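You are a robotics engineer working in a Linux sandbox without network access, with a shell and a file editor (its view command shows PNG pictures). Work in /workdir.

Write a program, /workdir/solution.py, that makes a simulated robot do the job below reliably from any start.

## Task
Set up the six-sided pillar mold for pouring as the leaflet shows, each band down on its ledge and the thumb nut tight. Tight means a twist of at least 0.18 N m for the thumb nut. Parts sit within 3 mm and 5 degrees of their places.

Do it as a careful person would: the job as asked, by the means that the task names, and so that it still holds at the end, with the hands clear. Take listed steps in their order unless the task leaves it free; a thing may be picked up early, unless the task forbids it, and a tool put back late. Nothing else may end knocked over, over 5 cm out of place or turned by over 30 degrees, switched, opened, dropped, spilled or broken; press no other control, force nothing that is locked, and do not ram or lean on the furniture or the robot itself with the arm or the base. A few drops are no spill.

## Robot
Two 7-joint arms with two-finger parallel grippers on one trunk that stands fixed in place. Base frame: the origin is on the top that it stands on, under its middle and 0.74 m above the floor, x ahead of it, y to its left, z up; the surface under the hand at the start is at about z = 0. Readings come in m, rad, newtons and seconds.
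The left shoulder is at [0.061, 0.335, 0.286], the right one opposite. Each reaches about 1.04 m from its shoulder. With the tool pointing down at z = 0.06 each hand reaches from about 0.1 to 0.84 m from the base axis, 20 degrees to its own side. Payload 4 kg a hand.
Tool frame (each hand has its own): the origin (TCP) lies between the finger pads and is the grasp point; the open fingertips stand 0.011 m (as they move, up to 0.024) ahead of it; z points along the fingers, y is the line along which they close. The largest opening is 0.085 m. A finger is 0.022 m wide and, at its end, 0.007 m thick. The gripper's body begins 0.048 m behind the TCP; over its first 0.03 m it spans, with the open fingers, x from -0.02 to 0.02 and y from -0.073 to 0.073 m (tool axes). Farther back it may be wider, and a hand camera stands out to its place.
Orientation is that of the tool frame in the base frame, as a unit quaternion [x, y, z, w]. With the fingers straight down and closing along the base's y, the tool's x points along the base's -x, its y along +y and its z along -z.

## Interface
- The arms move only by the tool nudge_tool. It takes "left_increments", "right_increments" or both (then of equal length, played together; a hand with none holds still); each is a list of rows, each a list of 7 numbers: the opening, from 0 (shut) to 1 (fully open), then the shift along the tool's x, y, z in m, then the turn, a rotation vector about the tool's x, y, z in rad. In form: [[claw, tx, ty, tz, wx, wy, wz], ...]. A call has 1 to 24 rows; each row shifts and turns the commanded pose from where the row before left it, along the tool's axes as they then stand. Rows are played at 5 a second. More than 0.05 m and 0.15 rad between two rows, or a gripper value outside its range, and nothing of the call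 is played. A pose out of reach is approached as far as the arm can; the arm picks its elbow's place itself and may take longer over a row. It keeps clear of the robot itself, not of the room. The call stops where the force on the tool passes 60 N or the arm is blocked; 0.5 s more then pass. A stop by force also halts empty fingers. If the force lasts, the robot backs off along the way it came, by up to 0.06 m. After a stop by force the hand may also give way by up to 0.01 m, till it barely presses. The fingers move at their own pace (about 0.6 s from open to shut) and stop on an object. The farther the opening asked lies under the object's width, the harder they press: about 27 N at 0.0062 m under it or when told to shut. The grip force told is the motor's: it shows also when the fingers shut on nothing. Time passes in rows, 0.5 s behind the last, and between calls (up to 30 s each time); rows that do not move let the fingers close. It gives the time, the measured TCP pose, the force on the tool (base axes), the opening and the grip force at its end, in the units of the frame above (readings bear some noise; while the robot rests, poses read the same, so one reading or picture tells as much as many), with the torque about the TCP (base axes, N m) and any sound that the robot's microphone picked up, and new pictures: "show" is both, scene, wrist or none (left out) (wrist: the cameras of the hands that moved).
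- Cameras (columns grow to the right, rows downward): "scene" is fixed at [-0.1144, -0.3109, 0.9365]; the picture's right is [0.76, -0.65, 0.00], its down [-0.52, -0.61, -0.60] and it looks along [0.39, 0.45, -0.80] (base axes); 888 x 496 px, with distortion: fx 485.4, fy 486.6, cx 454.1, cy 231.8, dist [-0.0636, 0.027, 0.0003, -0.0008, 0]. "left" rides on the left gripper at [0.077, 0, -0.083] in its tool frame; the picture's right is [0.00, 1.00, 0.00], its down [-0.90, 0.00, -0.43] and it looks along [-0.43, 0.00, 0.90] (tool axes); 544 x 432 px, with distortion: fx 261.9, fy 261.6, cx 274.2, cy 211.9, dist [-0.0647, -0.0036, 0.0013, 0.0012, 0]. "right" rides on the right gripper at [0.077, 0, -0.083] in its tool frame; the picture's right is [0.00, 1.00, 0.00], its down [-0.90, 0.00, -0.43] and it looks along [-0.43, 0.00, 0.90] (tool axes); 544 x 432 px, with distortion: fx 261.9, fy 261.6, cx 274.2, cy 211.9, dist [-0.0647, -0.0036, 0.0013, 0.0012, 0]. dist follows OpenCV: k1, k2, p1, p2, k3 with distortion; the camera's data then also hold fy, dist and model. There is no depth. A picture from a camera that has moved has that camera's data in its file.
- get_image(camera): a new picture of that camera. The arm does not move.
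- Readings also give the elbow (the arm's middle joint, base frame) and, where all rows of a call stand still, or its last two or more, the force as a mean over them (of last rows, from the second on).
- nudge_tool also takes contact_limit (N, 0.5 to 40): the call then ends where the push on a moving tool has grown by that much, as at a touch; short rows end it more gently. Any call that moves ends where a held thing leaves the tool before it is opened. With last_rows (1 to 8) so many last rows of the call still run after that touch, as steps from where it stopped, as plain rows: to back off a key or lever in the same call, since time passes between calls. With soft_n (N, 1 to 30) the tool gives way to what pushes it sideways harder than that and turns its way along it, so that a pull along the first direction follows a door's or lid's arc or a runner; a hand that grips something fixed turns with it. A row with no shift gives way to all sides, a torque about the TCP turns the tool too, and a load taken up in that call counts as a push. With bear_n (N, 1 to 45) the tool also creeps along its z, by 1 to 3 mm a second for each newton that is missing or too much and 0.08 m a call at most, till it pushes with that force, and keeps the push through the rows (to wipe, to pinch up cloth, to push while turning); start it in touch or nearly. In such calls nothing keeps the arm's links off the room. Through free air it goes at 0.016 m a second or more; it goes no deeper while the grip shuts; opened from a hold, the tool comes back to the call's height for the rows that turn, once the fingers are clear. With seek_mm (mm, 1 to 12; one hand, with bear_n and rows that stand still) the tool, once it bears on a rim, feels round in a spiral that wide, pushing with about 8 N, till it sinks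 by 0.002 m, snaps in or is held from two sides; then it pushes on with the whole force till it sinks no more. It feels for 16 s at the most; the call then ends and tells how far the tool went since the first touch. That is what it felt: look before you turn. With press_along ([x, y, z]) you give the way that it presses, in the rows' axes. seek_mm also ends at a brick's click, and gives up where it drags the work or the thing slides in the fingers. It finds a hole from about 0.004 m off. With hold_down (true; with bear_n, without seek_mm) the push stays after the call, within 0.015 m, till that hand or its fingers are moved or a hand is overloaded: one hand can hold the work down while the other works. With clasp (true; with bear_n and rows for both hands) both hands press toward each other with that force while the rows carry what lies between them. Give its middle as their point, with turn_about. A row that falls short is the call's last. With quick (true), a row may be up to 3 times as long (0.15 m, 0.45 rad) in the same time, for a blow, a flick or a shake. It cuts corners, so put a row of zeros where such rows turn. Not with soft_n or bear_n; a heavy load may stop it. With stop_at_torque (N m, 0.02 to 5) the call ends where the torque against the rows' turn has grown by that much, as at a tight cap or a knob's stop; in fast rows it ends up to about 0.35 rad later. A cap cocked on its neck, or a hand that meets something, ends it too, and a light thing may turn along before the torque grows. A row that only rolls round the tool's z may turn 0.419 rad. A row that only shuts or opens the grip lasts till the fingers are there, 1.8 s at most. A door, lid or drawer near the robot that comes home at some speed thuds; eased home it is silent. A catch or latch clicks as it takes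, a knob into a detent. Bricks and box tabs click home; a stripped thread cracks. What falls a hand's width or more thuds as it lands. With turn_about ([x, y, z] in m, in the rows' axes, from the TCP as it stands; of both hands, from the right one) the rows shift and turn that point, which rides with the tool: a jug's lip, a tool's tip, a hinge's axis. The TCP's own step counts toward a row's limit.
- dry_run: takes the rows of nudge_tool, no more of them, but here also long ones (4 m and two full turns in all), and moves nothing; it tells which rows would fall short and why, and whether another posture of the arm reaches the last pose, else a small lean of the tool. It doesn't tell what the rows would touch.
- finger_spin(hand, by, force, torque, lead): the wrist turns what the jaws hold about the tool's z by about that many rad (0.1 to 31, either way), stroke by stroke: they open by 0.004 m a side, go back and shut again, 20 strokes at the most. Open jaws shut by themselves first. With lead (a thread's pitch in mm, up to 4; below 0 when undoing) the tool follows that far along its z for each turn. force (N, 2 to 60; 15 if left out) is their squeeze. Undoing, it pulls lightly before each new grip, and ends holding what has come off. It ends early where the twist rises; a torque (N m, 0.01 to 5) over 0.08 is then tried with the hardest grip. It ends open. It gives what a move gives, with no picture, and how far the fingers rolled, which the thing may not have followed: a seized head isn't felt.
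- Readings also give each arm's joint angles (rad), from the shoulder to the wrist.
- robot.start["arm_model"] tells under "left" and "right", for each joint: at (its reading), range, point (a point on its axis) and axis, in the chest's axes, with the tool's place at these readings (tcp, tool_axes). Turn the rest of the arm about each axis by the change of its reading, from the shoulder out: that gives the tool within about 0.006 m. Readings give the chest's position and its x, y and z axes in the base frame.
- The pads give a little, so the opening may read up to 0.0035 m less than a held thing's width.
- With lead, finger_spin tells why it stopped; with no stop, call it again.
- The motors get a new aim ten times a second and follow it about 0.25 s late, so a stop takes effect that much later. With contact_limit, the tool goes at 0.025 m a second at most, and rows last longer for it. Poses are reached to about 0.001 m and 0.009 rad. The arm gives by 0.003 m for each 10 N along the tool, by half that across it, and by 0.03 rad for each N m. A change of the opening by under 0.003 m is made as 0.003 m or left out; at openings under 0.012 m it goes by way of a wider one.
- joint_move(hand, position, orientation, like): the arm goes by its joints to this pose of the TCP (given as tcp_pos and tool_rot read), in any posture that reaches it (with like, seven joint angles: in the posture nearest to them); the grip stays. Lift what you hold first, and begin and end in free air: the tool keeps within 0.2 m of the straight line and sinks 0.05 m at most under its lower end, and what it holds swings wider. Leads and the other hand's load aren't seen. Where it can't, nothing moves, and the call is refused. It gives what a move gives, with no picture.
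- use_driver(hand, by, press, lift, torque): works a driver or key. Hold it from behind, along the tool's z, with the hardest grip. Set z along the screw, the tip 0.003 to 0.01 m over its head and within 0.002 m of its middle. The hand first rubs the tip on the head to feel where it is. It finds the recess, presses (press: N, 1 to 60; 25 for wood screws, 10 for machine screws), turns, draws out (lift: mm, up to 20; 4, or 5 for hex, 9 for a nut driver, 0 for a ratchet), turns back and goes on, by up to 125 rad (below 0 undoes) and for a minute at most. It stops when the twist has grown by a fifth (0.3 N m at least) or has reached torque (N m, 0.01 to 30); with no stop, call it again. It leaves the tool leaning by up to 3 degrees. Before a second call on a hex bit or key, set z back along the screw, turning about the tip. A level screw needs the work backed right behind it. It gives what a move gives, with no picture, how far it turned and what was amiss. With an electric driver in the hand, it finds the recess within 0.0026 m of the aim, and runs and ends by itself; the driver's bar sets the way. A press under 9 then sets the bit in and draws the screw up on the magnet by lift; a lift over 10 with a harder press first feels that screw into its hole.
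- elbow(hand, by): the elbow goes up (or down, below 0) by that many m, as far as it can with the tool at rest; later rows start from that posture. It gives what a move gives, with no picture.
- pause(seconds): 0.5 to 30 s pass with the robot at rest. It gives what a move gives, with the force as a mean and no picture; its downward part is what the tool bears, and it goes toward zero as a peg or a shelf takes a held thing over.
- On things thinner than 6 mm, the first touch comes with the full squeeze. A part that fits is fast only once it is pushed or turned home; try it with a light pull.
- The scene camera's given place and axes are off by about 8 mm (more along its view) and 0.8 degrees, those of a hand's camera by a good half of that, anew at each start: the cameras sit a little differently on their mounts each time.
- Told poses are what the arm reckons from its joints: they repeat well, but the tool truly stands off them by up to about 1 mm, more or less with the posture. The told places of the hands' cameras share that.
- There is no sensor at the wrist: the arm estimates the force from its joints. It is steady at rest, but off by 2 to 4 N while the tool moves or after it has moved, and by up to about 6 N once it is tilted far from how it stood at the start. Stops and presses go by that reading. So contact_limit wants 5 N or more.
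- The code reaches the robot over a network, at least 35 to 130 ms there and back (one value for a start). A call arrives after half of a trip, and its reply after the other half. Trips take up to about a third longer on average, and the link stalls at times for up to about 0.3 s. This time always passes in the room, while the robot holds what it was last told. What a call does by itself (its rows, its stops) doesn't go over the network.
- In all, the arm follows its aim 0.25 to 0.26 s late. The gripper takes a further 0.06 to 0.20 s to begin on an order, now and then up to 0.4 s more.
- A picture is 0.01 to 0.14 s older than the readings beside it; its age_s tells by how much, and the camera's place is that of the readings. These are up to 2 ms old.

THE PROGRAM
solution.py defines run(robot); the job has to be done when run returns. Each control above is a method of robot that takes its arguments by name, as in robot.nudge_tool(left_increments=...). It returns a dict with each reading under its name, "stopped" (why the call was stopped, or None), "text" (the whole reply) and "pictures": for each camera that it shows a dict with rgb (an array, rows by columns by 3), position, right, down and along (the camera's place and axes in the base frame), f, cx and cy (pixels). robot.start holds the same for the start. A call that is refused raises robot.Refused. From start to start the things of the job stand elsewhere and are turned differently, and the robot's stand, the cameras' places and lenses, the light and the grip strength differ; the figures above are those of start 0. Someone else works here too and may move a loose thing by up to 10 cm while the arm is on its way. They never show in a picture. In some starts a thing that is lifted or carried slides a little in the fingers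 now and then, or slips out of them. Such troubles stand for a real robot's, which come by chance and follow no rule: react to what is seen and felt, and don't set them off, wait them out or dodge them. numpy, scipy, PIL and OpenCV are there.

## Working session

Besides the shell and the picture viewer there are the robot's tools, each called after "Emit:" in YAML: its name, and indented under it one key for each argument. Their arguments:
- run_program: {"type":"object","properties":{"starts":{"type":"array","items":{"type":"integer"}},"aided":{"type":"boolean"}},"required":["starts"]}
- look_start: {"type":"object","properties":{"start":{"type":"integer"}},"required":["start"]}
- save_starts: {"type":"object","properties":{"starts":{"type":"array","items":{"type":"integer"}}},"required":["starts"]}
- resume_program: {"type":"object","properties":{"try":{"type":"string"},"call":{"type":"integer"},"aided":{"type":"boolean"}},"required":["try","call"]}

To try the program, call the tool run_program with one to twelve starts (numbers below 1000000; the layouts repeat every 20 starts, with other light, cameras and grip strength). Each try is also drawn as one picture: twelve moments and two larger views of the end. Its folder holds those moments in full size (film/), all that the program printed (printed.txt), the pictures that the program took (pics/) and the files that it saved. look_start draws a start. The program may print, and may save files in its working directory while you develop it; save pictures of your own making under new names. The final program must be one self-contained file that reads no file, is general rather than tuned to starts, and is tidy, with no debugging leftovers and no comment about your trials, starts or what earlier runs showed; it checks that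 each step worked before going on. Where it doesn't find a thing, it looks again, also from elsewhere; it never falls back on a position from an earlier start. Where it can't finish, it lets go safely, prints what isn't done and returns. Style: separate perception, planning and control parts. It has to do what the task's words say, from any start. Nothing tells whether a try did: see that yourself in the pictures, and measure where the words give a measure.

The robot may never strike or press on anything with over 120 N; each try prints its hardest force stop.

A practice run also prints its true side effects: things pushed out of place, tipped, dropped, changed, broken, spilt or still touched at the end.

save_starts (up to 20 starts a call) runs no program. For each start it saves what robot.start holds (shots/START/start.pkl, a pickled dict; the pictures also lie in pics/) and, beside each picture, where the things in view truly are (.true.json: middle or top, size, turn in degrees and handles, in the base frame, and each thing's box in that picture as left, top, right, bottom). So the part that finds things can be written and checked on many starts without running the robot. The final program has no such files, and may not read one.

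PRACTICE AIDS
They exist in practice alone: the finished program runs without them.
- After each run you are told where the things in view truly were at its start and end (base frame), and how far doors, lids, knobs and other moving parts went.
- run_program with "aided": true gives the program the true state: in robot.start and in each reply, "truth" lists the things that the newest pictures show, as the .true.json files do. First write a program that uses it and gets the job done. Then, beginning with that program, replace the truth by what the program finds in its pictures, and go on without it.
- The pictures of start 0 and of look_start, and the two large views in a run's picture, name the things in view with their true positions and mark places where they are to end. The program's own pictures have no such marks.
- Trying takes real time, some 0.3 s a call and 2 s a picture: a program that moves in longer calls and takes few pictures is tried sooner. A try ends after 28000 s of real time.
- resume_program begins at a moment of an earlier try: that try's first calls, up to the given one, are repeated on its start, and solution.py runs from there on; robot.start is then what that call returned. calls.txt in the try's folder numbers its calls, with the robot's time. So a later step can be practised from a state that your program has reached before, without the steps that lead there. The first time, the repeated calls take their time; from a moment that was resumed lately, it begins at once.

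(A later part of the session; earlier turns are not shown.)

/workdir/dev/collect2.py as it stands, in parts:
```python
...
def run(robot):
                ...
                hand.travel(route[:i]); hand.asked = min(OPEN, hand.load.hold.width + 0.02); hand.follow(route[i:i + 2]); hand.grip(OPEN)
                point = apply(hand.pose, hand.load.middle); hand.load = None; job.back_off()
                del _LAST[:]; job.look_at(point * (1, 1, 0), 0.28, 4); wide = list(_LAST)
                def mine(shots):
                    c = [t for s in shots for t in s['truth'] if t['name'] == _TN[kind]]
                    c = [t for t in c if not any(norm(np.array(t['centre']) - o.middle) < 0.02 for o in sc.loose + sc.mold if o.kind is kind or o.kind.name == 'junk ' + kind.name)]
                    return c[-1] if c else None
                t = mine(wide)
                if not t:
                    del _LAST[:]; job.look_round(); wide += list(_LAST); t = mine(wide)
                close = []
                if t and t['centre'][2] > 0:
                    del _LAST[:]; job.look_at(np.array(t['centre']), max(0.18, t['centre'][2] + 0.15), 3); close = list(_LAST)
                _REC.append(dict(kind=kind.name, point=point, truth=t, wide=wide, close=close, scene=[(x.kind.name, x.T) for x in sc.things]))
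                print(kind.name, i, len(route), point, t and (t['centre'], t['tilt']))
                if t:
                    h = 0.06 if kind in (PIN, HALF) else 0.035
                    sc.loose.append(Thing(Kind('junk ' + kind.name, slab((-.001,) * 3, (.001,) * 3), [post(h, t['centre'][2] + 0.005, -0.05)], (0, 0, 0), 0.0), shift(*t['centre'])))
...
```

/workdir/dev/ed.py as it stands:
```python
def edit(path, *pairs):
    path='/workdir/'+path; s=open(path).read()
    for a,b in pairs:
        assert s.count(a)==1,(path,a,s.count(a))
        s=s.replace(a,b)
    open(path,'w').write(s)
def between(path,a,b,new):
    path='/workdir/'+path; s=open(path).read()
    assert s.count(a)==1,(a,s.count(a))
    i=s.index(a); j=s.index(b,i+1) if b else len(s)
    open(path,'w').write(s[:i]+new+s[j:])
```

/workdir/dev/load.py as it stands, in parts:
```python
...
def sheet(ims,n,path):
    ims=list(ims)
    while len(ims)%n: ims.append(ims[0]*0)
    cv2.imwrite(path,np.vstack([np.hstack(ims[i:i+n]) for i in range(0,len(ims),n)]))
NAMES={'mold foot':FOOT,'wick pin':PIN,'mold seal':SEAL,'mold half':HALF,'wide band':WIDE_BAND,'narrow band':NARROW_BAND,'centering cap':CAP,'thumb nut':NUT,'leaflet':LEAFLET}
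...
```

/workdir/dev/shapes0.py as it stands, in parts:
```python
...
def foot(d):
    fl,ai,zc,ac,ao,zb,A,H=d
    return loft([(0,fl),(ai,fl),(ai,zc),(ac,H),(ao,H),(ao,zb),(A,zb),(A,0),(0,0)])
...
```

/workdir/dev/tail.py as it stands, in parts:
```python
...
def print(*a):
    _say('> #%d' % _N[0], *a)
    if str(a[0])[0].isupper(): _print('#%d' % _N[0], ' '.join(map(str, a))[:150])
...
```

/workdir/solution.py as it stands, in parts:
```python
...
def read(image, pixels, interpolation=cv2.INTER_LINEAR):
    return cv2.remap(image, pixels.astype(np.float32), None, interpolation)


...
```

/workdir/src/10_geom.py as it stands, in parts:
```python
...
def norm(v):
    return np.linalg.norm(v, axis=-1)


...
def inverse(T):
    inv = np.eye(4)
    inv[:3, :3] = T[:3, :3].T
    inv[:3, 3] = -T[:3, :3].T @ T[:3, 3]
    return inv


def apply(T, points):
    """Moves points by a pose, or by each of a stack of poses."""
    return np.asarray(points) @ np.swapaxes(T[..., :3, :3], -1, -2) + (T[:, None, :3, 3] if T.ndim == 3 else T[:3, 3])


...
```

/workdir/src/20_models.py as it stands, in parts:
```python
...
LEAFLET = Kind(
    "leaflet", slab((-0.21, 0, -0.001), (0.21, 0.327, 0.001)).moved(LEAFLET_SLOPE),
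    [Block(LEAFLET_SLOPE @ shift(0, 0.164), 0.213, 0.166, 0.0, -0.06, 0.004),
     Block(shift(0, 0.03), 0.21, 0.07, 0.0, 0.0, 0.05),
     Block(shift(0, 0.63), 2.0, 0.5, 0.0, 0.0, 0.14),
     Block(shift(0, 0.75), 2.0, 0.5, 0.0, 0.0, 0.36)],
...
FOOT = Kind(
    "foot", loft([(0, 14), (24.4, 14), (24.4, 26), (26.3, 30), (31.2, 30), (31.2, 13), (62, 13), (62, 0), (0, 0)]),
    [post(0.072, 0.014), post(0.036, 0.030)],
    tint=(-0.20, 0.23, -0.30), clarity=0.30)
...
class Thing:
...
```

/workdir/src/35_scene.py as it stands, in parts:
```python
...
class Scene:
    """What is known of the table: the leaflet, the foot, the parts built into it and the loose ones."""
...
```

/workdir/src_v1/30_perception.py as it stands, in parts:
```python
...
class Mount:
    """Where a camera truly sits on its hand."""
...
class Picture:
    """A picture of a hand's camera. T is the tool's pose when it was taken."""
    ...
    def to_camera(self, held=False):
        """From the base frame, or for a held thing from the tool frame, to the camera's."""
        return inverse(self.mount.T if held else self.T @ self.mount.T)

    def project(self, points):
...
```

Emit:
run_program:
  starts: [204,205]
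  aided: true

```text
start 204: the program ran to its end; ended at 708 s after 359 calls; force stops 0; side effects: none; picture: runs/033_start204/film.png
truly, at the start (base frame, m): mold foot middle [0.373, 0.02, 0.015], turned 83.0 degrees; wick pin middle [0.155, 0.057, 0.064], turned 76.0 degrees; mold seal middle [0.39, -0.172, 0.012], turned -148.0 degrees; mold half middle [0.163, -0.162, 0.055], turned -125.0 degrees; mold half middle [0.252, -0.077, 0.055], turned 69.0 degrees; wide band middle [0.637, -0.081, 0.008], turned 115.0 degrees; narrow band middle [0.679, -0.205, 0.008], turned -32.0 degrees; centering cap middle [0.629, 0.085, 0.008], turned -73.0 degrees; thumb nut middle [0.723, 0.079, 0.01], turned -23.0 degrees; leaflet middle [0.469, 0.246, 0.133], turned -1.0 degrees
truly, at the end (base frame, m): mold foot middle [0.373, 0.02, 0.015], turned 83.0 degrees; wick pin middle [0.156, 0.055, 0.064], turned 76.0 degrees; mold seal middle [0.383, -0.166, 0.012], turned -148.0 degrees; mold half middle [0.27, -0.098, 0.02], turned -56.0 degrees; mold half middle [0.223, -0.092, 0.015], turned 126.0 degrees; wide band middle [0.446, -0.053, 0.008], turned -170.0 degrees; narrow band middle [0.49, -0.158, 0.008], turned -20.0 degrees; centering cap middle [0.538, 0.056, 0.008], turned -66.0 degrees; thumb nut middle [0.651, 0.013, 0.01], turned -20.0 degrees; pillar candle middle [0.33, 0.79, 0.211], turned 114.0 degrees; fall candle middle [0.292, 0.585, 0.084], turned 9.0 degrees; fall candle middle [0.434, 0.587, 0.084], turned -6.0 degrees; fall candle middle [0.15, 0.588, 0.084], turned -8.0 degrees; leaflet middle [0.469, 0.246, 0.133], turned -1.0 degrees; fall candle middle [0.576, 0.585, 0.084], turned 0.0 degrees; display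 riser middle [0.505, 0.79, 0.088], turned 0.0 degrees
mold half 6 9 [0.338 0.002 0.211] ([0.225, -0.091, 0.013], 93)
mold half 18 24 [ 0.324 -0.009  0.21 ] ([0.27, -0.098, 0.02], 93)
Setback thumb nut the thumb nut does not show between the fingers
wide band 12 17 [ 0.435 -0.004  0.164] None
wick pin 2 12 [0.156 0.056 0.219] None
narrow band 13 15 [0.374 0.021 0.164] ([0.49, -0.158, 0.008], 0)
centering cap 5 12 [0.533 0.061 0.163] ([0.538, 0.056, 0.008], 180)
seal 2 14 [ 0.391 -0.173  0.167] ([0.383, -0.166, 0.012], 0)

start 205: the program ran to its end; ended at 548 s after 280 calls; force stops 0; side effects: hm nut was dropped, not set down; hm half1 was dropped, not set down; hm half2 was dropped, not set down; picture: runs/033_start205/film.png
truly, at the start (base frame, m): mold foot middle [0.176, -0.157, 0.015], turned 30.0 degrees; wick pin middle [0.453, -0.04, 0.064], turned 71.0 degrees; mold seal middle [0.343, 0.035, 0.012], turned -110.0 degrees; mold half middle [0.438, -0.186, 0.055], turned -19.0 degrees; mold half middle [0.285, 0.133, 0.055], turned -31.0 degrees; wide band middle [0.675, 0.06, 0.008], turned 132.0 degrees; narrow band middle [0.558, 0.03, 0.008], turned -21.0 degrees; centering cap middle [0.558, -0.123, 0.008], turned 50.0 degrees; thumb nut middle [0.784, -0.09, 0.01], turned 16.0 degrees; leaflet middle [0.535, 0.276, 0.133], turned 0.0 degrees
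truly, at the end (base frame, m): mold foot middle [0.176, -0.157, 0.015], turned 30.0 degrees; wick pin middle [0.451, -0.036, 0.064], turned 71.0 degrees; mold seal middle [0.387, -0.041, 0.022], turned -76.0 degrees; mold half middle [0.479, -0.08, 0.013], turned -38.0 degrees; mold half middle [0.291, 0.14, 0.013], turned -29.0 degrees; wide band middle [0.562, 0.016, 0.008], turned 133.0 degrees; narrow band middle [0.442, -0.03, 0.01], turned -34.0 degrees; centering cap middle [0.4, -0.128, 0.008], turned 49.0 degrees; thumb nut middle [0.102, -0.267, 0.01], turned -2.0 degrees; pillar candle middle [0.33, 0.79, 0.211], turned 114.0 degrees; fall candle middle [0.292, 0.585, 0.084], turned 9.0 degrees; fall candle middle [0.434, 0.587, 0.084], turned -6.0 degrees; pillar candle middle [0.44, 0.79, 0.196], turned -50.0 degrees; fall candle middle [0.15, 0.588, 0.084], turned -8.0 degrees; fall candle middle [0.576, 0.585, 0.084], turned 0.0 degrees; pillar candle middle [0.55, 0.79, 0.181], turned -130.0 degrees
mold half 4 13 [0.261 0.072 0.21 ] ([0.291, 0.14, 0.013], 93)
centering cap 8 15 [ 0.349 -0.142  0.163] ([0.419, -0.136, 0.008], 0)
narrow band 9 20 [ 0.382 -0.057  0.213] ([0.446, -0.026, 0.01], 5)
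mold half 3 12 [ 0.405 -0.181  0.21 ] ([0.479, -0.08, 0.013], 93)
seal 8 12 [ 0.217 -0.108  0.168] ([0.387, -0.041, 0.022], 98)
Setback wick pin the wick pin is not where it was
wide band 7 20 [ 0.519 -0.008  0.163] ([0.562, 0.016, 0.008], 0)
thumb nut 24 26 [ 0.178 -0.156  0.199] ([0.102, -0.267, 0.01], 180)
```

```bash
cd /workdir; python - <<'E'
import pickle
R=pickle.load(open('runs/033_start204/drops.pkl','rb'))
for r in R:
    if not r['truth']:
        print(r['kind'],len(r['wide']))
        for s in r['wide'][:5]: print([(t['name'],t['centre'],t['tilt']) for t in s['truth'] if t['name']==r['kind']], s['tcp'][:3,3].round(2),s['opening'])
        print([(n,T[:3,3].round(3)) for n,T in r['scene']])
print(R[0]['truth'])
E
cat runs/033_start204/printed.txt
```

```text
wide band 18
[] [0.48 0.03 0.28] 0.0853
[] [ 0.44 -0.06  0.28] 0.0853
[] [0.38 0.01 0.28] 0.0853
[] [0.41 0.05 0.28] 0.0853
[] [0.32 0.44 0.35] 0.0853
[('leaflet', array([0.464, 0.248, 0.   ])), ('foot', array([0.374, 0.02 , 0.   ])), ('narrow band', array([ 0.681, -0.206,  0.   ])), ('seal', array([ 0.391, -0.173, -0.   ])), ('wick pin', array([ 0.154,  0.057, -0.   ])), ('centering cap', array([ 0.63 ,  0.085, -0.   ])), ('junk mold half', array([ 0.225, -0.091,  0.013])), ('junk mold half', array([ 0.27 , -0.098,  0.02 ])), ('thumb nut', array([0.652, 0.013, 0.   ]))]
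wick pin 18
[] [0.17 0.11 0.28] 0.0853
[] [0.19 0.01 0.28] 0.0853
[] [0.16 0.06 0.28] 0.0853
[] [0.16 0.06 0.28] 0.0853
[] [0.39 0.41 0.35] 0.0853
[('leaflet', array([0.464, 0.248, 0.   ])), ('foot', array([0.374, 0.02 , 0.   ])), ('narrow band', array([ 0.681, -0.206,  0.   ])), ('seal', array([ 0.391, -0.173, -0.   ])), ('centering cap', array([ 0.63 ,  0.085, -0.   ])), ('junk mold half', array([ 0.225, -0.091,  0.013])), ('junk mold half', array([ 0.27 , -0.098,  0.02 ])), ('thumb nut', array([0.652, 0.013, 0.   ]))]
{'name': 'mold half', 'centre': [0.225, -0.091, 0.013], 'size': [0.066, 0.028, 0.11], 'yaw': 126.0, 'tilt': 93, 'foot_top_z': [-0.004, 0.03]}
mold half 6 9 [0.338 0.002 0.211] ([0.225, -0.091, 0.013], 93)
mold half 18 24 [ 0.324 -0.009  0.21 ] ([0.27, -0.098, 0.02], 93)
Setback thumb nut the thumb nut does not show between the fingers
wide band 12 17 [ 0.435 -0.004  0.164] None
wick pin 2 12 [0.156 0.056 0.219] None
narrow band 13 15 [0.374 0.021 0.164] ([0.49, -0.158, 0.008], 0)
centering cap 5 12 [0.533 0.061 0.163] ([0.538, 0.056, 0.008], 180)
seal 2 14 [ 0.391 -0.173  0.167] ([0.383, -0.166, 0.012], 0)
```

```bash
cd /workdir; python - <<'E'
import pickle,cv2,numpy as np
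R=pickle.load(open('runs/033_start204/drops.pkl','rb'))
ims=[]
for r in R:
    if not r['truth']:
        print([[t['name'] for t in s['truth']] for s in r['wide'][:2]], r['wide'][0]['truth'][-1])
        ims+=[s['rgb'][:,:,::-1] for s in r['wide'][:3]]
cv2.imwrite('dev/o.png',np.vstack([np.hstack(ims[:3]),np.hstack(ims[3:])]))
E
```

```text
Traceback (most recent call last):
  File "<stdin>", line 6, in <module>
IndexError: list index out of range
```

View /workdir/dev/o.png

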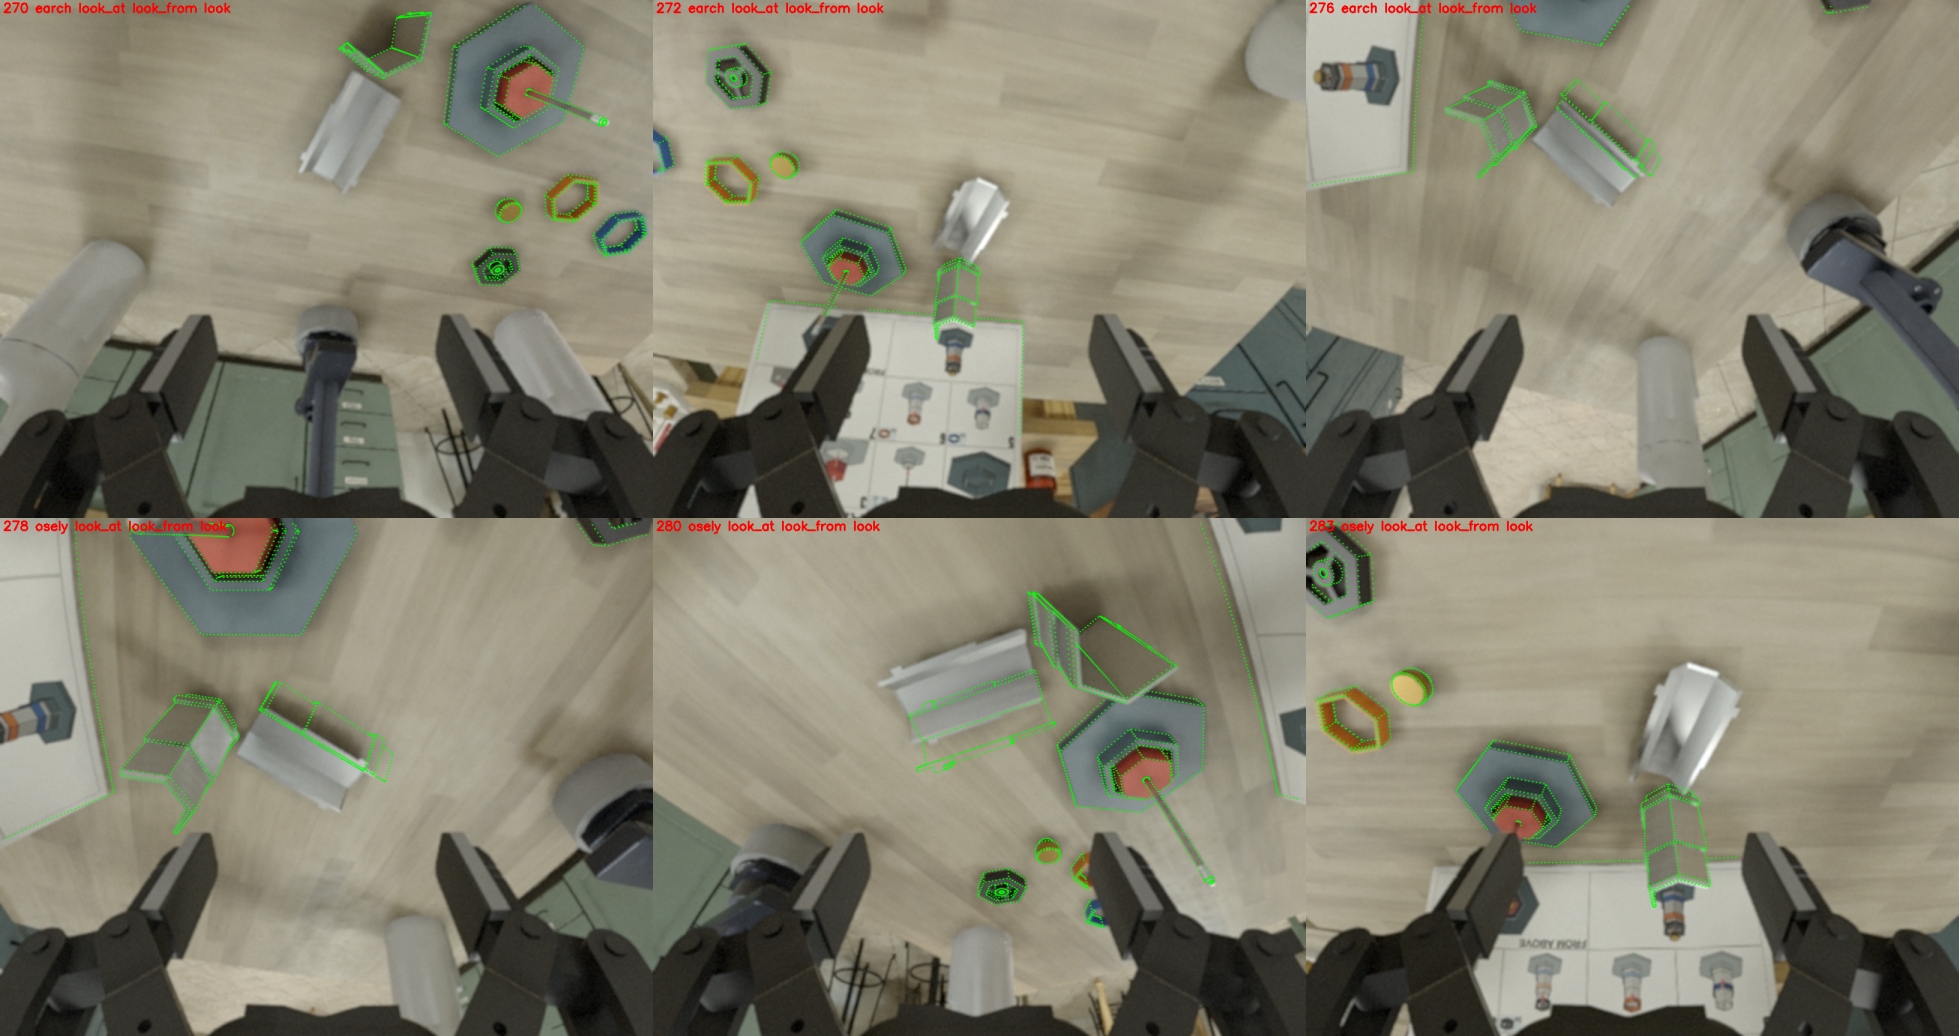

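```bash
cd /workdir; python - <<'E'
import pickle,cv2,numpy as np
for n in (204,205):
  R=pickle.load(open(f'runs/033_start{n}/drops.pkl','rb'))
  for r in R:
    print(r['kind'],[(s['hand'][0],len(s['truth'])) for s in r['wide']+r['close']])
R=pickle.load(open('runs/033_start204/drops.pkl','rb'))
ims=[]
for r in R:
    if not r['truth']:
        ims+=[s['rgb'][:,:,::-1] for s in r['wide'][:3]]
cv2.imwrite('dev/o.png',np.vstack([np.hstack(ims[:3]),np.hstack(ims[3:])]))
E
```

```text
mold half [('l', 10), ('l', 10), ('l', 10), ('l', 10), ('l', 10), ('l', 10), ('l', 10)]
mold half [('l', 10), ('l', 10), ('l', 10), ('l', 10), ('l', 10), ('l', 10), ('l', 10)]
wide band [('r', 0), ('r', 0), ('r', 0), ('r', 0), ('l', 0), ('l', 0), ('l', 0), ('l', 0), ('l', 0), ('l', 0), ('l', 0), ('r', 0), ('r', 0), ('r', 0), ('r', 0), ('r', 0), ('r', 0), ('r', 0)]
wick pin [('r', 0), ('r', 0), ('r', 0), ('r', 0), ('l', 0), ('l', 0), ('l', 0), ('l', 0), ('l', 0), ('l', 0), ('l', 0), ('r', 0), ('r', 0), ('r', 0), ('r', 0), ('r', 0), ('r', 0), ('r', 0)]
narrow band [('r', 16), ('r', 16), ('r', 16), ('r', 16), ('r', 16), ('r', 16), ('r', 16)]
centering cap [('l', 10), ('l', 10), ('l', 10), ('l', 10), ('l', 10), ('l', 10), ('l', 10)]
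seal [('r', 16), ('r', 15), ('r', 15), ('r', 16), ('r', 16), ('r', 15), ('r', 16)]
mold half [('l', 10), ('l', 10), ('l', 10), ('l', 10), ('l', 10), ('l', 11), ('l', 10)]
centering cap [('l', 9), ('l', 9), ('l', 10), ('l', 9), ('l', 10), ('l', 9), ('l', 10)]
narrow band [('l', 10), ('l', 10), ('l', 9), ('l', 10), ('l', 10), ('l', 10), ('l', 10)]
mold half [('l', 9), ('l', 9), ('l', 9), ('l', 9), ('l', 10), ('l', 10), ('l', 10)]
seal [('l', 9), ('l', 9), ('l', 9), ('l', 9), ('l', 10), ('l', 10), ('l', 10)]
wide band [('l', 10), ('l', 10), ('l', 10), ('l', 10), ('l', 10), ('l', 10), ('l', 10)]
thumb nut [('r', 16), ('r', 16), ('r', 16), ('r', 16)]
```

View /workdir/dev/o.png

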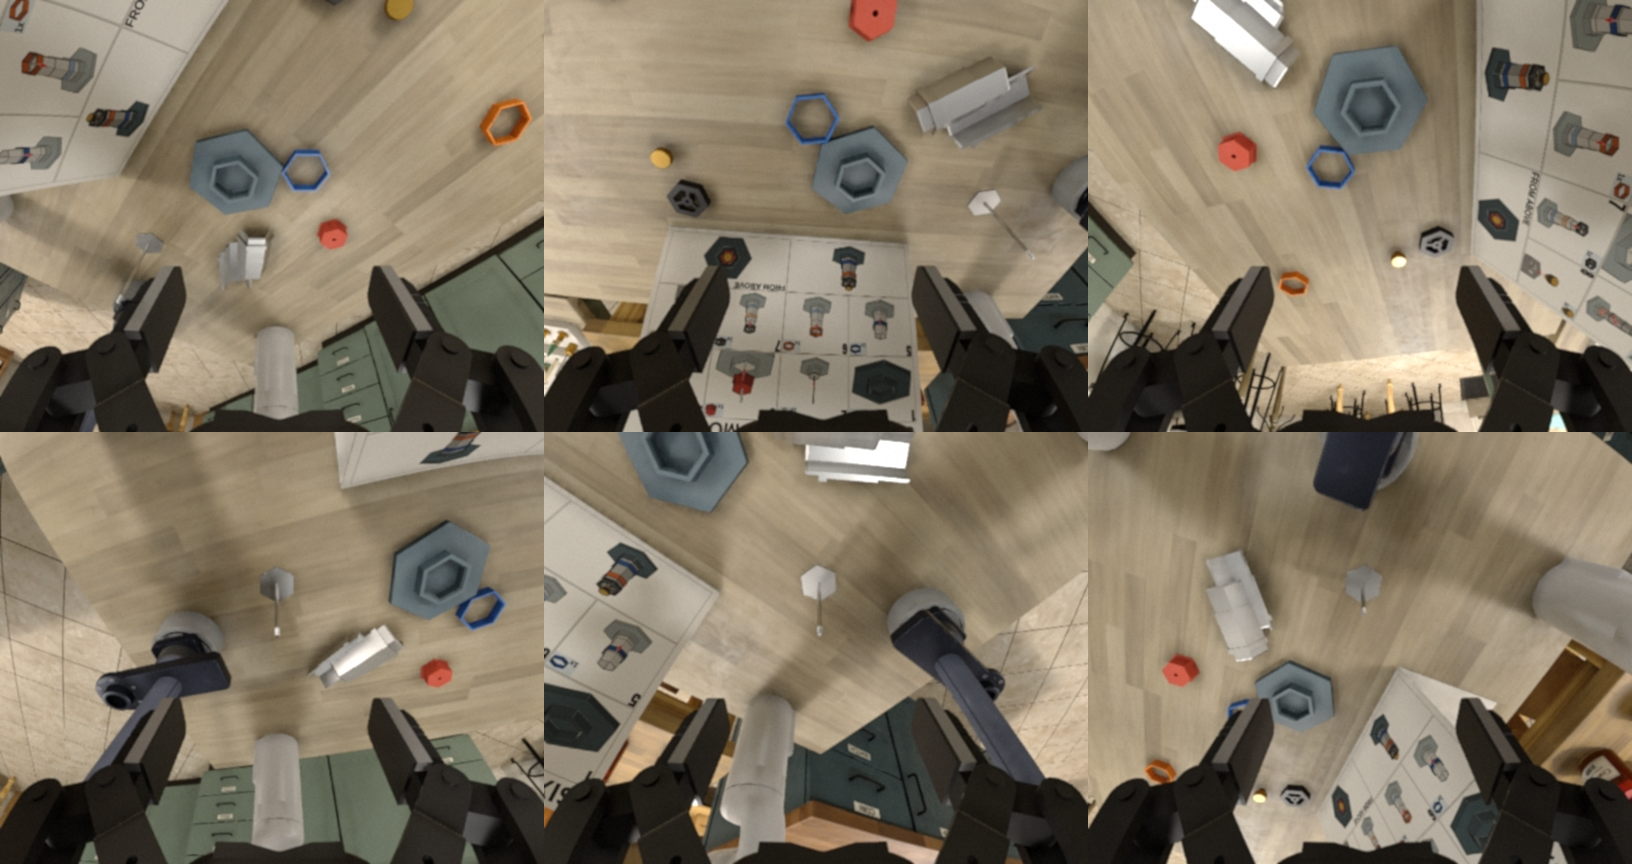

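```bash
cd /workdir; python - <<'E'
exec(open('dev/ed.py').read())
edit('dev/collect2.py',("                if not t:\n","                if not t and wide[-1]['truth']:\n"),
("                if t:\n                    h =","                t = t or dict(centre=[point[0], point[1], 0.03])\n                if t:\n                    h ="))
E
cat src/*.py dev/collect2.py > solution.py
```

```text
(no output)
```

Emit:
run_program:
  starts: [206,207,208,209,210,211,212,213]
  aided: true

```text
start 206: the program ran to its end; ended at 591 s after 319 calls; force stops 1, the hardest at 66 N; side effects: hm half2 was dropped, not set down; hm nut was dropped, not set down; hm half1 was dropped, not set down; picture: runs/034_start206/film.png
truly, at the start (base frame, m): mold foot middle [0.548, -0.172, 0.015], turned -54.0 degrees; wick pin middle [0.346, -0.17, 0.064], turned 143.0 degrees; mold seal middle [0.376, 0.087, 0.012], turned -176.0 degrees; mold half middle [0.264, 0.015, 0.055], turned -33.0 degrees; mold half middle [0.273, 0.097, 0.055], turned 173.0 degrees; wide band middle [0.541, 0.081, 0.008], turned -167.0 degrees; narrow band middle [0.687, -0.01, 0.008], turned -118.0 degrees; centering cap middle [0.373, 0.003, 0.008], turned 108.0 degrees; thumb nut middle [0.687, -0.172, 0.01], turned 132.0 degrees; leaflet middle [0.495, 0.265, 0.133], turned -1.0 degrees
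truly, at the end (base frame, m): 
wick pin: [-0.6  0.3  0.3] mm, [0.  0.1 0.3] degrees
The seal stopped 5.3 mm high.
seal push: 44.5 mm left [ 0.  -1.1  0.8]
seal push: 4.0 mm left [-0.8 -2.6 12.9]
seal push: 9.3 mm left [-3.2  5.3 16.8]
seal bear: 8.3 mm left [-6.6 10.3 25.4]
seal bear: 7.8 mm left [-10.6  13.3  32.4]
seal bear: 7.0 mm left [-13.8  16.2  40.6]
seal bear: -0.7 mm left [0.5 0.6 4. ]
seal: [-1.  -0.6  0.6] mm, [1.4 0.5 0.6] degrees
mold half 3 18 [0.273 0.097 0.26 ] ([0.393, 0.0, 0.013], 93)
Setback centering cap there is no way to take the centering cap
mold half 19 35 [ 0.414 -0.089  0.26 ] ([0.424, -0.176, 0.013], 93)
wide band 12 25 [ 0.545 -0.044  0.213] ([0.544, -0.015, 0.008], 0)
thumb nut 3 16 [ 0.687 -0.173  0.215] ([0.688, -0.172, 0.01], 0)
narrow band 5 15 [ 0.651 -0.052  0.212] None

start 207: the program ran to its end; ended at 588 s after 321 calls; force stops 1, the hardest at 60 N; side effects: none; picture: runs/034_start207/film.png
truly, at the start (base frame, m): mold foot middle [0.199, 0.222, 0.015], turned -172.0 degrees; wick pin middle [0.292, 0.341, 0.064], turned -88.0 degrees; mold seal middle [0.275, 0.485, 0.012], turned -97.0 degrees; mold half middle [0.385, 0.275, 0.055], turned 105.0 degrees; mold half middle [0.463, 0.332, 0.055], turned -43.0 degrees; wide band middle [0.26, 0.03, 0.008], turned 172.0 degrees; narrow band middle [0.185, -0.059, 0.008], turned -170.0 degrees; centering cap middle [0.391, 0.171, 0.008], turned -157.0 degrees; thumb nut middle [0.384, -0.11, 0.01], turned -136.0 degrees; leaflet middle [0.573, 0.059, 0.133], turned -92.0 degrees
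truly, at the end (base frame, m): mold foot middle [0.199, 0.222, 0.015], turned -172.0 degrees; wick pin middle [0.199, 0.221, 0.078], turned -52.0 degrees; mold seal middle [0.199, 0.221, 0.029], turned -172.0 degrees; mold half middle [0.397, 0.187, 0.022], turned 28.0 degrees; mold half middle [0.392, 0.278, 0.013], turned -79.0 degrees; wide band middle [0.321, 0.017, 0.008], turned -44.0 degrees; narrow band middle [0.185, -0.067, 0.028], turned -170.0 degrees; centering cap middle [0.44, 0.174, 0.008], turned -145.0 degrees; thumb nut middle [0.199, 0.221, 0.15], turned -58.0 degrees; leaflet middle [0.573, 0.059, 0.133], turned -92.0 degrees
wick pin: [ 0.2 -0.6  0.2] mm, [-0.   0.2  0.4] degrees
seal push: 5.1 mm left [-3.4  1.1 12.5]
seal push: 8.1 mm left [-4.3 -6.4 21.6]
seal bear: 7.6 mm left [-3.9 -8.7 25.1]
seal bear: 7.3 mm left [ -6.1 -10.8  31.7]
seal bear: -1.0 mm left [-1.6  0.   1.4]
seal: [-0.4  0.   0.2] mm, [ 0.6  0.2 -0.1] degrees
wide band 10 13 [0.2   0.221 0.189] ([0.321, 0.017, 0.008], 180)
mold half 15 19 [0.202 0.208 0.26 ] ([0.397, 0.187, 0.022], 90)
Setback centering cap there is no way to take the centering cap
narrow band 3 16 [ 0.186 -0.06   0.212] ([0.185, -0.067, 0.028], 90)
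mold half 8 17 [0.331 0.257 0.211] ([0.392, 0.278, 0.013], 93)
thumb nut 16 18 [0.2   0.222 0.166] ([0.199, 0.221, 0.15], 0)

start 208: the program ran to its end; ended at 734 s after 333 calls; force stops 0; side effects: hm half1 was dropped, not set down; hm pin was dropped, not set down; hm nut was dropped, not set down; picture: runs/034_start208/film.png
truly, at the start (base frame, m): mold foot middle [0.245, -0.095, 0.015], turned 86.0 degrees; wick pin middle [0.064, 0.139, 0.064], turned -151.0 degrees; mold seal middle [0.108, 0.036, 0.012], turned 154.0 degrees; mold half middle [0.338, 0.053, 0.055], turned -164.0 degrees; mold half middle [0.249, 0.062, 0.055], turned 107.0 degrees; wide band middle [0.179, -0.37, 0.008], turned -143.0 degrees; narrow band middle [0.184, -0.258, 0.008], turned 175.0 degrees; centering cap middle [0.301, -0.387, 0.008], turned -50.0 degrees; thumb nut middle [0.087, -0.052, 0.01], turned 93.0 degrees; leaflet middle [0.5, -0.099, 0.133], turned -91.0 degrees; fall candle middle [0.837, -0.034, 0.084], turned -96.0 degrees; fall candle middle [0.835, 0.108, 0.084], turned -81.0 degrees; fall candle middle [0.835, -0.176, 0.084], turned -90.0 degrees
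truly, at the end (base frame, m): mold foot middle [0.245, -0.095, 0.015], turned 86.0 degrees; wick pin middle [0.025, 0.202, 0.013], turned -152.0 degrees; mold seal middle [0.186, 0.005, 0.022], turned -91.0 degrees; mold half middle [0.267, -0.042, 0.069], turned 122.0 degrees; mold half middle [0.125, 0.164, 0.013], turned 44.0 degrees; wide band middle [0.232, -0.169, 0.017], turned 110.0 degrees; narrow band middle [0.299, -0.008, 0.008], turned 156.0 degrees; centering cap middle [0.299, -0.223, 0.008], turned 14.0 degrees; thumb nut middle [0.355, -0.108, 0.01], turned 2.0 degrees; leaflet middle [0.5, -0.099, 0.133], turned -91.0 degrees
centering cap 6 13 [ 0.276 -0.258  0.163] ([0.299, -0.223, 0.008], 180)
wick pin 4 13 [0.105 0.087 0.218] ([0.025, 0.202, 0.013], 100)
thumb nut 7 9 [ 0.241 -0.094  0.203] ([0.355, -0.108, 0.01], 180)
narrow band 12 17 [ 0.245 -0.095  0.284] ([0.299, -0.008, 0.008], 180)
mold half 13 19 [ 0.26  -0.052  0.21 ] ([0.267, -0.042, 0.069], 0)
seal 4 10 [ 0.151 -0.01   0.179] ([0.186, 0.005, 0.022], 98)
wide band 9 13 [ 0.227 -0.156  0.191] ([0.232, -0.169, 0.017], 162)
mold half 2 10 [0.25  0.063 0.211] ([0.125, 0.164, 0.013], 93)

start 209: the program ran to its end; ended at 568 s after 303 calls; force stops 0; side effects: none; picture: runs/034_start209/film.png
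truly, at the start (base frame, m): mold foot middle [0.361, -0.003, 0.015], turned 15.0 degrees; wick pin middle [0.212, 0.071, 0.064], turned 43.0 degrees; mold seal middle [0.226, -0.041, 0.012], turned 86.0 degrees; mold half middle [0.187, 0.169, 0.055], turned -139.0 degrees; mold half middle [0.456, 0.238, 0.055], turned 7.0 degrees; wide band middle [0.257, -0.374, 0.008], turned -112.0 degrees; narrow band middle [0.238, -0.211, 0.008], turned -119.0 degrees; centering cap middle [0.398, -0.364, 0.008], turned 24.0 degrees; thumb nut middle [0.36, -0.226, 0.01], turned 44.0 degrees; leaflet middle [0.607, -0.077, 0.133], turned -96.0 degrees
truly, at the end (base frame, m): mold foot middle [0.361, -0.003, 0.015], turned 15.0 degrees; wick pin middle [0.113, 0.046, 0.013], turned 120.0 degrees; mold seal middle [0.226, -0.048, 0.012], turned 124.0 degrees; mold half middle [0.149, 0.244, 0.014], turned -148.0 degrees; mold half middle [0.455, 0.064, 0.014], turned 44.0 degrees; wide band middle [0.266, -0.314, 0.008], turned -111.0 degrees; narrow band middle [0.229, -0.212, 0.008], turned 95.0 degrees; centering cap middle [0.391, -0.068, 0.019], turned -134.0 degrees; thumb nut middle [0.36, -0.224, 0.01], turned 33.0 degrees; leaflet middle [0.607, -0.077, 0.133], turned -96.0 degrees
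thumb nut 2 11 [ 0.36  -0.226  0.165] ([0.36, -0.224, 0.01], 0)
seal 8 11 [ 0.341 -0.009  0.168] ([0.226, -0.048, 0.012], 180)
Setback mold half the left hand was stopped: stopped in row 7 (left hand): the held thing left the tool; the commanded pose is now the measured one
wick pin 2 16 [0.212 0.072 0.219] ([0.113, 0.046, 0.013], 100)
narrow band 11 14 [ 0.349 -0.024  0.164] ([0.229, -0.212, 0.008], 0)
Setback mold half the right hand was stopped: stopped in row 3 (right hand): the held thing left the tool; the commanded pose is now the measured one
wide band 6 16 [ 0.292 -0.251  0.163] ([0.266, -0.314, 0.008], 0)
centering cap 14 19 [ 0.369 -0.076  0.164] ([0.391, -0.068, 0.019], 159)

start 210: the program ran to its end; ended at 602 s after 327 calls; force stops 0; side effects: none; picture: runs/034_start210/film.png
truly, at the start (base frame, m): mold foot middle [0.19, -0.077, 0.015], turned -85.0 degrees; wick pin middle [0.436, 0.091, 0.064], turned 94.0 degrees; mold seal middle [0.181, 0.15, 0.012], turned 29.0 degrees; mold half middle [0.322, 0.216, 0.055], turned -110.0 degrees; mold half middle [0.207, 0.294, 0.055], turned 118.0 degrees; wide band middle [0.344, -0.415, 0.008], turned 113.0 degrees; narrow band middle [0.404, -0.233, 0.008], turned 44.0 degrees; centering cap middle [0.423, -0.069, 0.008], turned 110.0 degrees; thumb nut middle [0.305, 0.059, 0.01], turned -69.0 degrees; leaflet middle [0.607, -0.003, 0.133], turned -94.0 degrees
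truly, at the end (base frame, m): mold foot middle [0.19, -0.077, 0.015], turned -85.0 degrees; wick pin middle [0.191, -0.077, 0.078], turned 35.0 degrees; mold seal middle [0.19, -0.077, 0.029], turned -85.0 degrees; mold half middle [0.378, -0.082, 0.013], turned -170.0 degrees; mold half middle [0.207, 0.294, 0.055], turned 118.0 degrees; wide band middle [0.353, -0.439, 0.008], turned 113.0 degrees; narrow band middle [0.314, -0.16, 0.008], turned 42.0 degrees; centering cap middle [0.191, -0.077, 0.043], turned 33.0 degrees; thumb nut middle [0.27, -0.025, 0.01], turned 49.0 degrees; leaflet middle [0.607, -0.003, 0.133], turned -94.0 degrees
wick pin: [ 0.  -0.1  0.3] mm, [ 0.1 -0.1  0.4] degrees
seal push: 1.5 mm left [ 1.1  3.6 12.4]
seal push: 7.0 mm left [ 0.   2.4 31. ]
seal bear: -0.5 mm left [-1.1  0.9 24.5]
seal: [-0.   0.2 -0.5] mm, [0.2 0.7 0.7] degrees
centering cap 16 18 [ 0.189 -0.077  0.163] ([0.191, -0.077, 0.043], 0)
narrow band 8 15 [ 0.271 -0.136  0.213] ([0.314, -0.16, 0.008], 180)
wide band 2 21 [ 0.342 -0.415  0.178] ([0.353, -0.439, 0.008], 0)
mold half 10 16 [0.236 0.029 0.211] ([0.378, -0.082, 0.013], 93)
Setback mold half the right hand did not get to its place
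thumb nut 5 10 [ 0.248 -0.008  0.165] ([0.27, -0.025, 0.01], 180)

start 211: the program ran to its end; ended at 612 s after 303 calls; force stops 0; side effects: hm half2 was dropped, not set down; hm half1 was dropped, not set down; hm pin was dropped, not set down; hm nut was dropped, not set down; picture: runs/034_start211/film.png
truly, at the start (base frame, m): mold foot middle [0.537, -0.048, 0.015], turned -4.0 degrees; wick pin middle [0.713, 0.176, 0.064], turned -154.0 degrees; mold seal middle [0.807, 0.062, 0.012], turned -122.0 degrees; mold half middle [0.605, 0.228, 0.055], turned 34.0 degrees; mold half middle [0.542, 0.108, 0.055], turned 154.0 degrees; wide band middle [0.412, 0.274, 0.008], turned 81.0 degrees; narrow band middle [0.41, 0.106, 0.008], turned 18.0 degrees; centering cap middle [0.192, -0.039, 0.008], turned 67.0 degrees; thumb nut middle [0.137, 0.039, 0.01], turned -47.0 degrees; leaflet middle [0.621, -0.241, 0.133], turned 176.0 degrees
truly, at the end (base frame, m): mold foot middle [0.537, -0.048, 0.015], turned -4.0 degrees; wick pin middle [0.656, 0.259, 0.013], turned -168.0 degrees; mold seal middle [0.74, 0.014, 0.012], turned -109.0 degrees; mold half middle [0.622, 0.331, 0.013], turned 4.0 degrees; mold half middle [0.481, 0.011, 0.018], turned 138.0 degrees; wide band middle [0.437, 0.124, 0.017], turned 27.0 degrees; narrow band middle [0.394, 0.117, 0.008], turned 11.0 degrees; centering cap middle [0.362, -0.028, 0.008], turned 124.0 degrees; thumb nut middle [0.264, 0.003, 0.012], turned -49.0 degrees; fall candle middle [0.282, -0.585, 0.084], turned -173.0 degrees; fall candle middle [0.424, -0.585, 0.084], turned -180.0 degrees; pillar candle middle [0.45, -0.79, 0.181], turned 50.0 degrees; fall candle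 middle [0.14, -0.577, 0.084], turned -176.0 degrees; fall candle middle [0.566, -0.587, 0.084], turned 174.0 degrees; pillar candle middle [0.56, -0.79, 0.196], turned 130.0 degrees; display riser middle [0.495, -0.79, 0.088], turned -180.0 degrees
narrow band 3 10 [0.43  0.079 0.163] ([0.397, 0.118, 0.008], 0)
centering cap 10 19 [ 0.375 -0.043  0.164] ([0.362, -0.028, 0.008], 180)
mold half 3 18 [0.541 0.097 0.21 ] ([0.481, 0.011, 0.018], 93)
Setback seal the seal does not show between the fingers
wide band 10 14 [0.512 0.016 0.164] ([0.437, 0.124, 0.017], 17)
thumb nut 7 16 [0.304 0.002 0.165] ([0.264, 0.003, 0.012], 48)
wick pin 4 17 [0.674 0.145 0.219] ([0.644, 0.255, 0.013], 100)
mold half 6 13 [0.57  0.109 0.21 ] ([0.622, 0.331, 0.013], 93)

start 212: the program ran to its end; ended at 602 s after 310 calls; force stops 0; side effects: hm nut was dropped, not set down; hm half2 was dropped, not set down; hm half1 was dropped, not set down; hm pin was dropped, not set down; picture: runs/034_start212/film.png
truly, at the start (base frame, m): mold foot middle [0.315, 0.08, 0.015], turned 166.0 degrees; wick pin middle [0.138, 0.248, 0.064], turned -85.0 degrees; mold seal middle [0.392, 0.248, 0.012], turned -110.0 degrees; mold half middle [0.459, 0.069, 0.055], turned 115.0 degrees; mold half middle [0.307, 0.378, 0.055], turned -51.0 degrees; wide band middle [0.265, 0.281, 0.008], turned -13.0 degrees; narrow band middle [0.262, -0.183, 0.008], turned 153.0 degrees; centering cap middle [0.463, -0.156, 0.008], turned -105.0 degrees; thumb nut middle [0.295, -0.311, 0.01], turned 149.0 degrees; leaflet middle [0.617, 0.098, 0.133], turned -89.0 degrees; fall candle middle [0.935, 0.258, 0.084], turned -81.0 degrees
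truly, at the end (base frame, m): mold foot middle [0.315, 0.08, 0.015], turned 166.0 degrees; wick pin middle [0.107, 0.172, 0.013], turned -89.0 degrees; mold seal middle [0.394, 0.253, 0.025], turned -117.0 degrees; mold half middle [0.288, 0.18, 0.013], turned 77.0 degrees; mold half middle [0.413, 0.334, 0.013], turned -43.0 degrees; wide band middle [0.23, 0.344, 0.008], turned -17.0 degrees; narrow band middle [0.317, -0.041, 0.008], turned -160.0 degrees; centering cap middle [0.46, -0.158, 0.008], turned -105.0 degrees; thumb nut middle [0.324, -0.033, 0.01], turned 92.0 degrees; leaflet middle [0.617, 0.098, 0.133], turned -89.0 degrees
wick pin 6 11 [0.238 0.152 0.22 ] ([0.107, 0.172, 0.013], 100)
mold half 6 14 [0.404 0.086 0.21 ] ([0.288, 0.18, 0.013], 93)
mold half 11 18 [0.312 0.19  0.211] ([0.413, 0.333, 0.013], 93)
thumb nut 13 17 [0.311 0.021 0.166] ([0.324, -0.033, 0.01], 0)
centering cap 2 12 [ 0.463 -0.157  0.163] ([0.46, -0.158, 0.008], 0)
narrow band 9 12 [0.307 0.046 0.164] ([0.317, -0.041, 0.008], 180)
seal 4 16 [0.379 0.22  0.167] ([0.394, 0.253, 0.025], 100)
Setback wide band the wide band does not show between the fingers

start 213: the program ran to its end; ended at 459 s after 218 calls; force stops 0; side effects: hm cap is still touched; hm half2 was dropped, not set down; hm half1 was dropped, not set down; hm pin was dropped, not set down; hm nut was dropped, not set down; picture: runs/034_start213/film.png
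truly, at the start (base frame, m): mold foot middle [0.345, -0.025, 0.015], turned -13.0 degrees; wick pin middle [0.366, 0.098, 0.064], turned -164.0 degrees; mold seal middle [0.255, 0.104, 0.012], turned -140.0 degrees; mold half middle [0.19, 0.003, 0.055], turned 49.0 degrees; mold half middle [0.378, 0.349, 0.055], turned 124.0 degrees; wide band middle [0.187, -0.182, 0.008], turned 82.0 degrees; narrow band middle [0.412, -0.314, 0.008], turned -99.0 degrees; centering cap middle [0.318, -0.172, 0.008], turned -87.0 degrees; thumb nut middle [0.457, -0.221, 0.01], turned -8.0 degrees; leaflet middle [0.592, 0.042, 0.133], turned -88.0 degrees
truly, at the end (base frame, m): mold foot middle [0.345, -0.025, 0.015], turned -13.0 degrees; wick pin middle [0.35, -0.011, 0.094], turned -81.0 degrees; mold seal middle [0.255, 0.104, 0.012], turned -140.0 degrees; mold half middle [0.13, 0.026, 0.013], turned 78.0 degrees; mold half middle [0.16, 0.044, 0.021], turned 81.0 degrees; wide band middle [0.238, -0.133, 0.008], turned 80.0 degrees; narrow band middle [0.412, -0.314, 0.008], turned -99.0 degrees; centering cap middle [0.318, -0.17, 0.036], turned -87.0 degrees; thumb nut middle [0.389, -0.088, 0.014], turned 46.0 degrees; leaflet middle [0.592, 0.042, 0.133], turned -88.0 degrees
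mold half 6 12 [ 0.261 -0.013  0.21 ] ([0.132, 0.035, 0.013], 93)
Setback wide band the wide band does not show between the fingers
thumb nut 9 11 [ 0.345 -0.025  0.166] ([0.389, -0.088, 0.014], 90)
mold half 11 18 [0.343 0.074 0.26 ] ([0.16, 0.044, 0.021], 87)
wick pin 15 17 [ 0.345 -0.025  0.221] ([0.35, -0.011, 0.094], 0)
Traceback (most recent call last):
  File "solution.py", line 2047, in run
    i = int(rng.integers(2, len(route) - 1))
                            ~~~^^^^^^^
TypeError: object of type 'NoneType' has no len()
```

```bash
cd /workdir; cat > dev/drops.py <<'E'
exec(open('/workdir/dev/load.py').read())
K={k.name:k for k in NAMES.values()}
def records():
    for f in sorted(glob.glob('/workdir/runs/03[34]_start*/drops.pkl')):
        yield f.split('start')[1][:3], pickle.load(open(f,'rb'))
def pics(shots): return [Picture(s,s['tcp'],Mount(s['mount']),s['opening']) for s in shots]
def scene_of(r):
    sc=Scene(); sc.calibrated=True; sc.fallen.add(K[r['kind']])
    for n,T in r['scene']:
        if n=='leaflet': sc.leaflet=Thing(LEAFLET,T)
        elif n=='foot': sc.foot=Thing(FOOT,T)
        elif n in K:
            if norm((T[:3,3]-sc.foot.T[:3,3])[:2])<0.01: sc.built.append(Thing(K[n],inverse(sc.foot.T)@T))
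            else: sc.loose.append(Thing(K[n],T))
    return sc
E
cat > dev/t15.py <<'E'
exec(open('/workdir/dev/drops.py').read())
ims=[]
for n,R in records():
    for i,r in enumerate(R):
        if not r['truth'] or r['kind'] not in sys.argv[1].split(','): continue
        ps=pics(r['close'] or r['wide']); c=np.array(r['truth']['centre']); p=ps[0]
        u=p.project(apply(p.to_camera(),c)); h=70 if r['kind'] in('mold half','wick pin') else 45
        o=cv2.resize(cv2.getRectSubPix(p.rgb[:,:,::-1].astype(np.uint8),(2*h,2*h),(float(u[0]),float(u[1]))),(200,200),interpolation=cv2.INTER_CUBIC)
        cv2.putText(o,f"{n}.{i} {r['truth']['tilt']} {len(r['close'])}",(3,14),0,0.5,(0,0,255),1); ims.append(o)
sheet(ims,9,'/workdir/dev/o.png')
E
python dev/t15.py "mold half,wick pin,seal,wide band,narrow band,centering cap,thumb nut"
```

```text
(no output)
```

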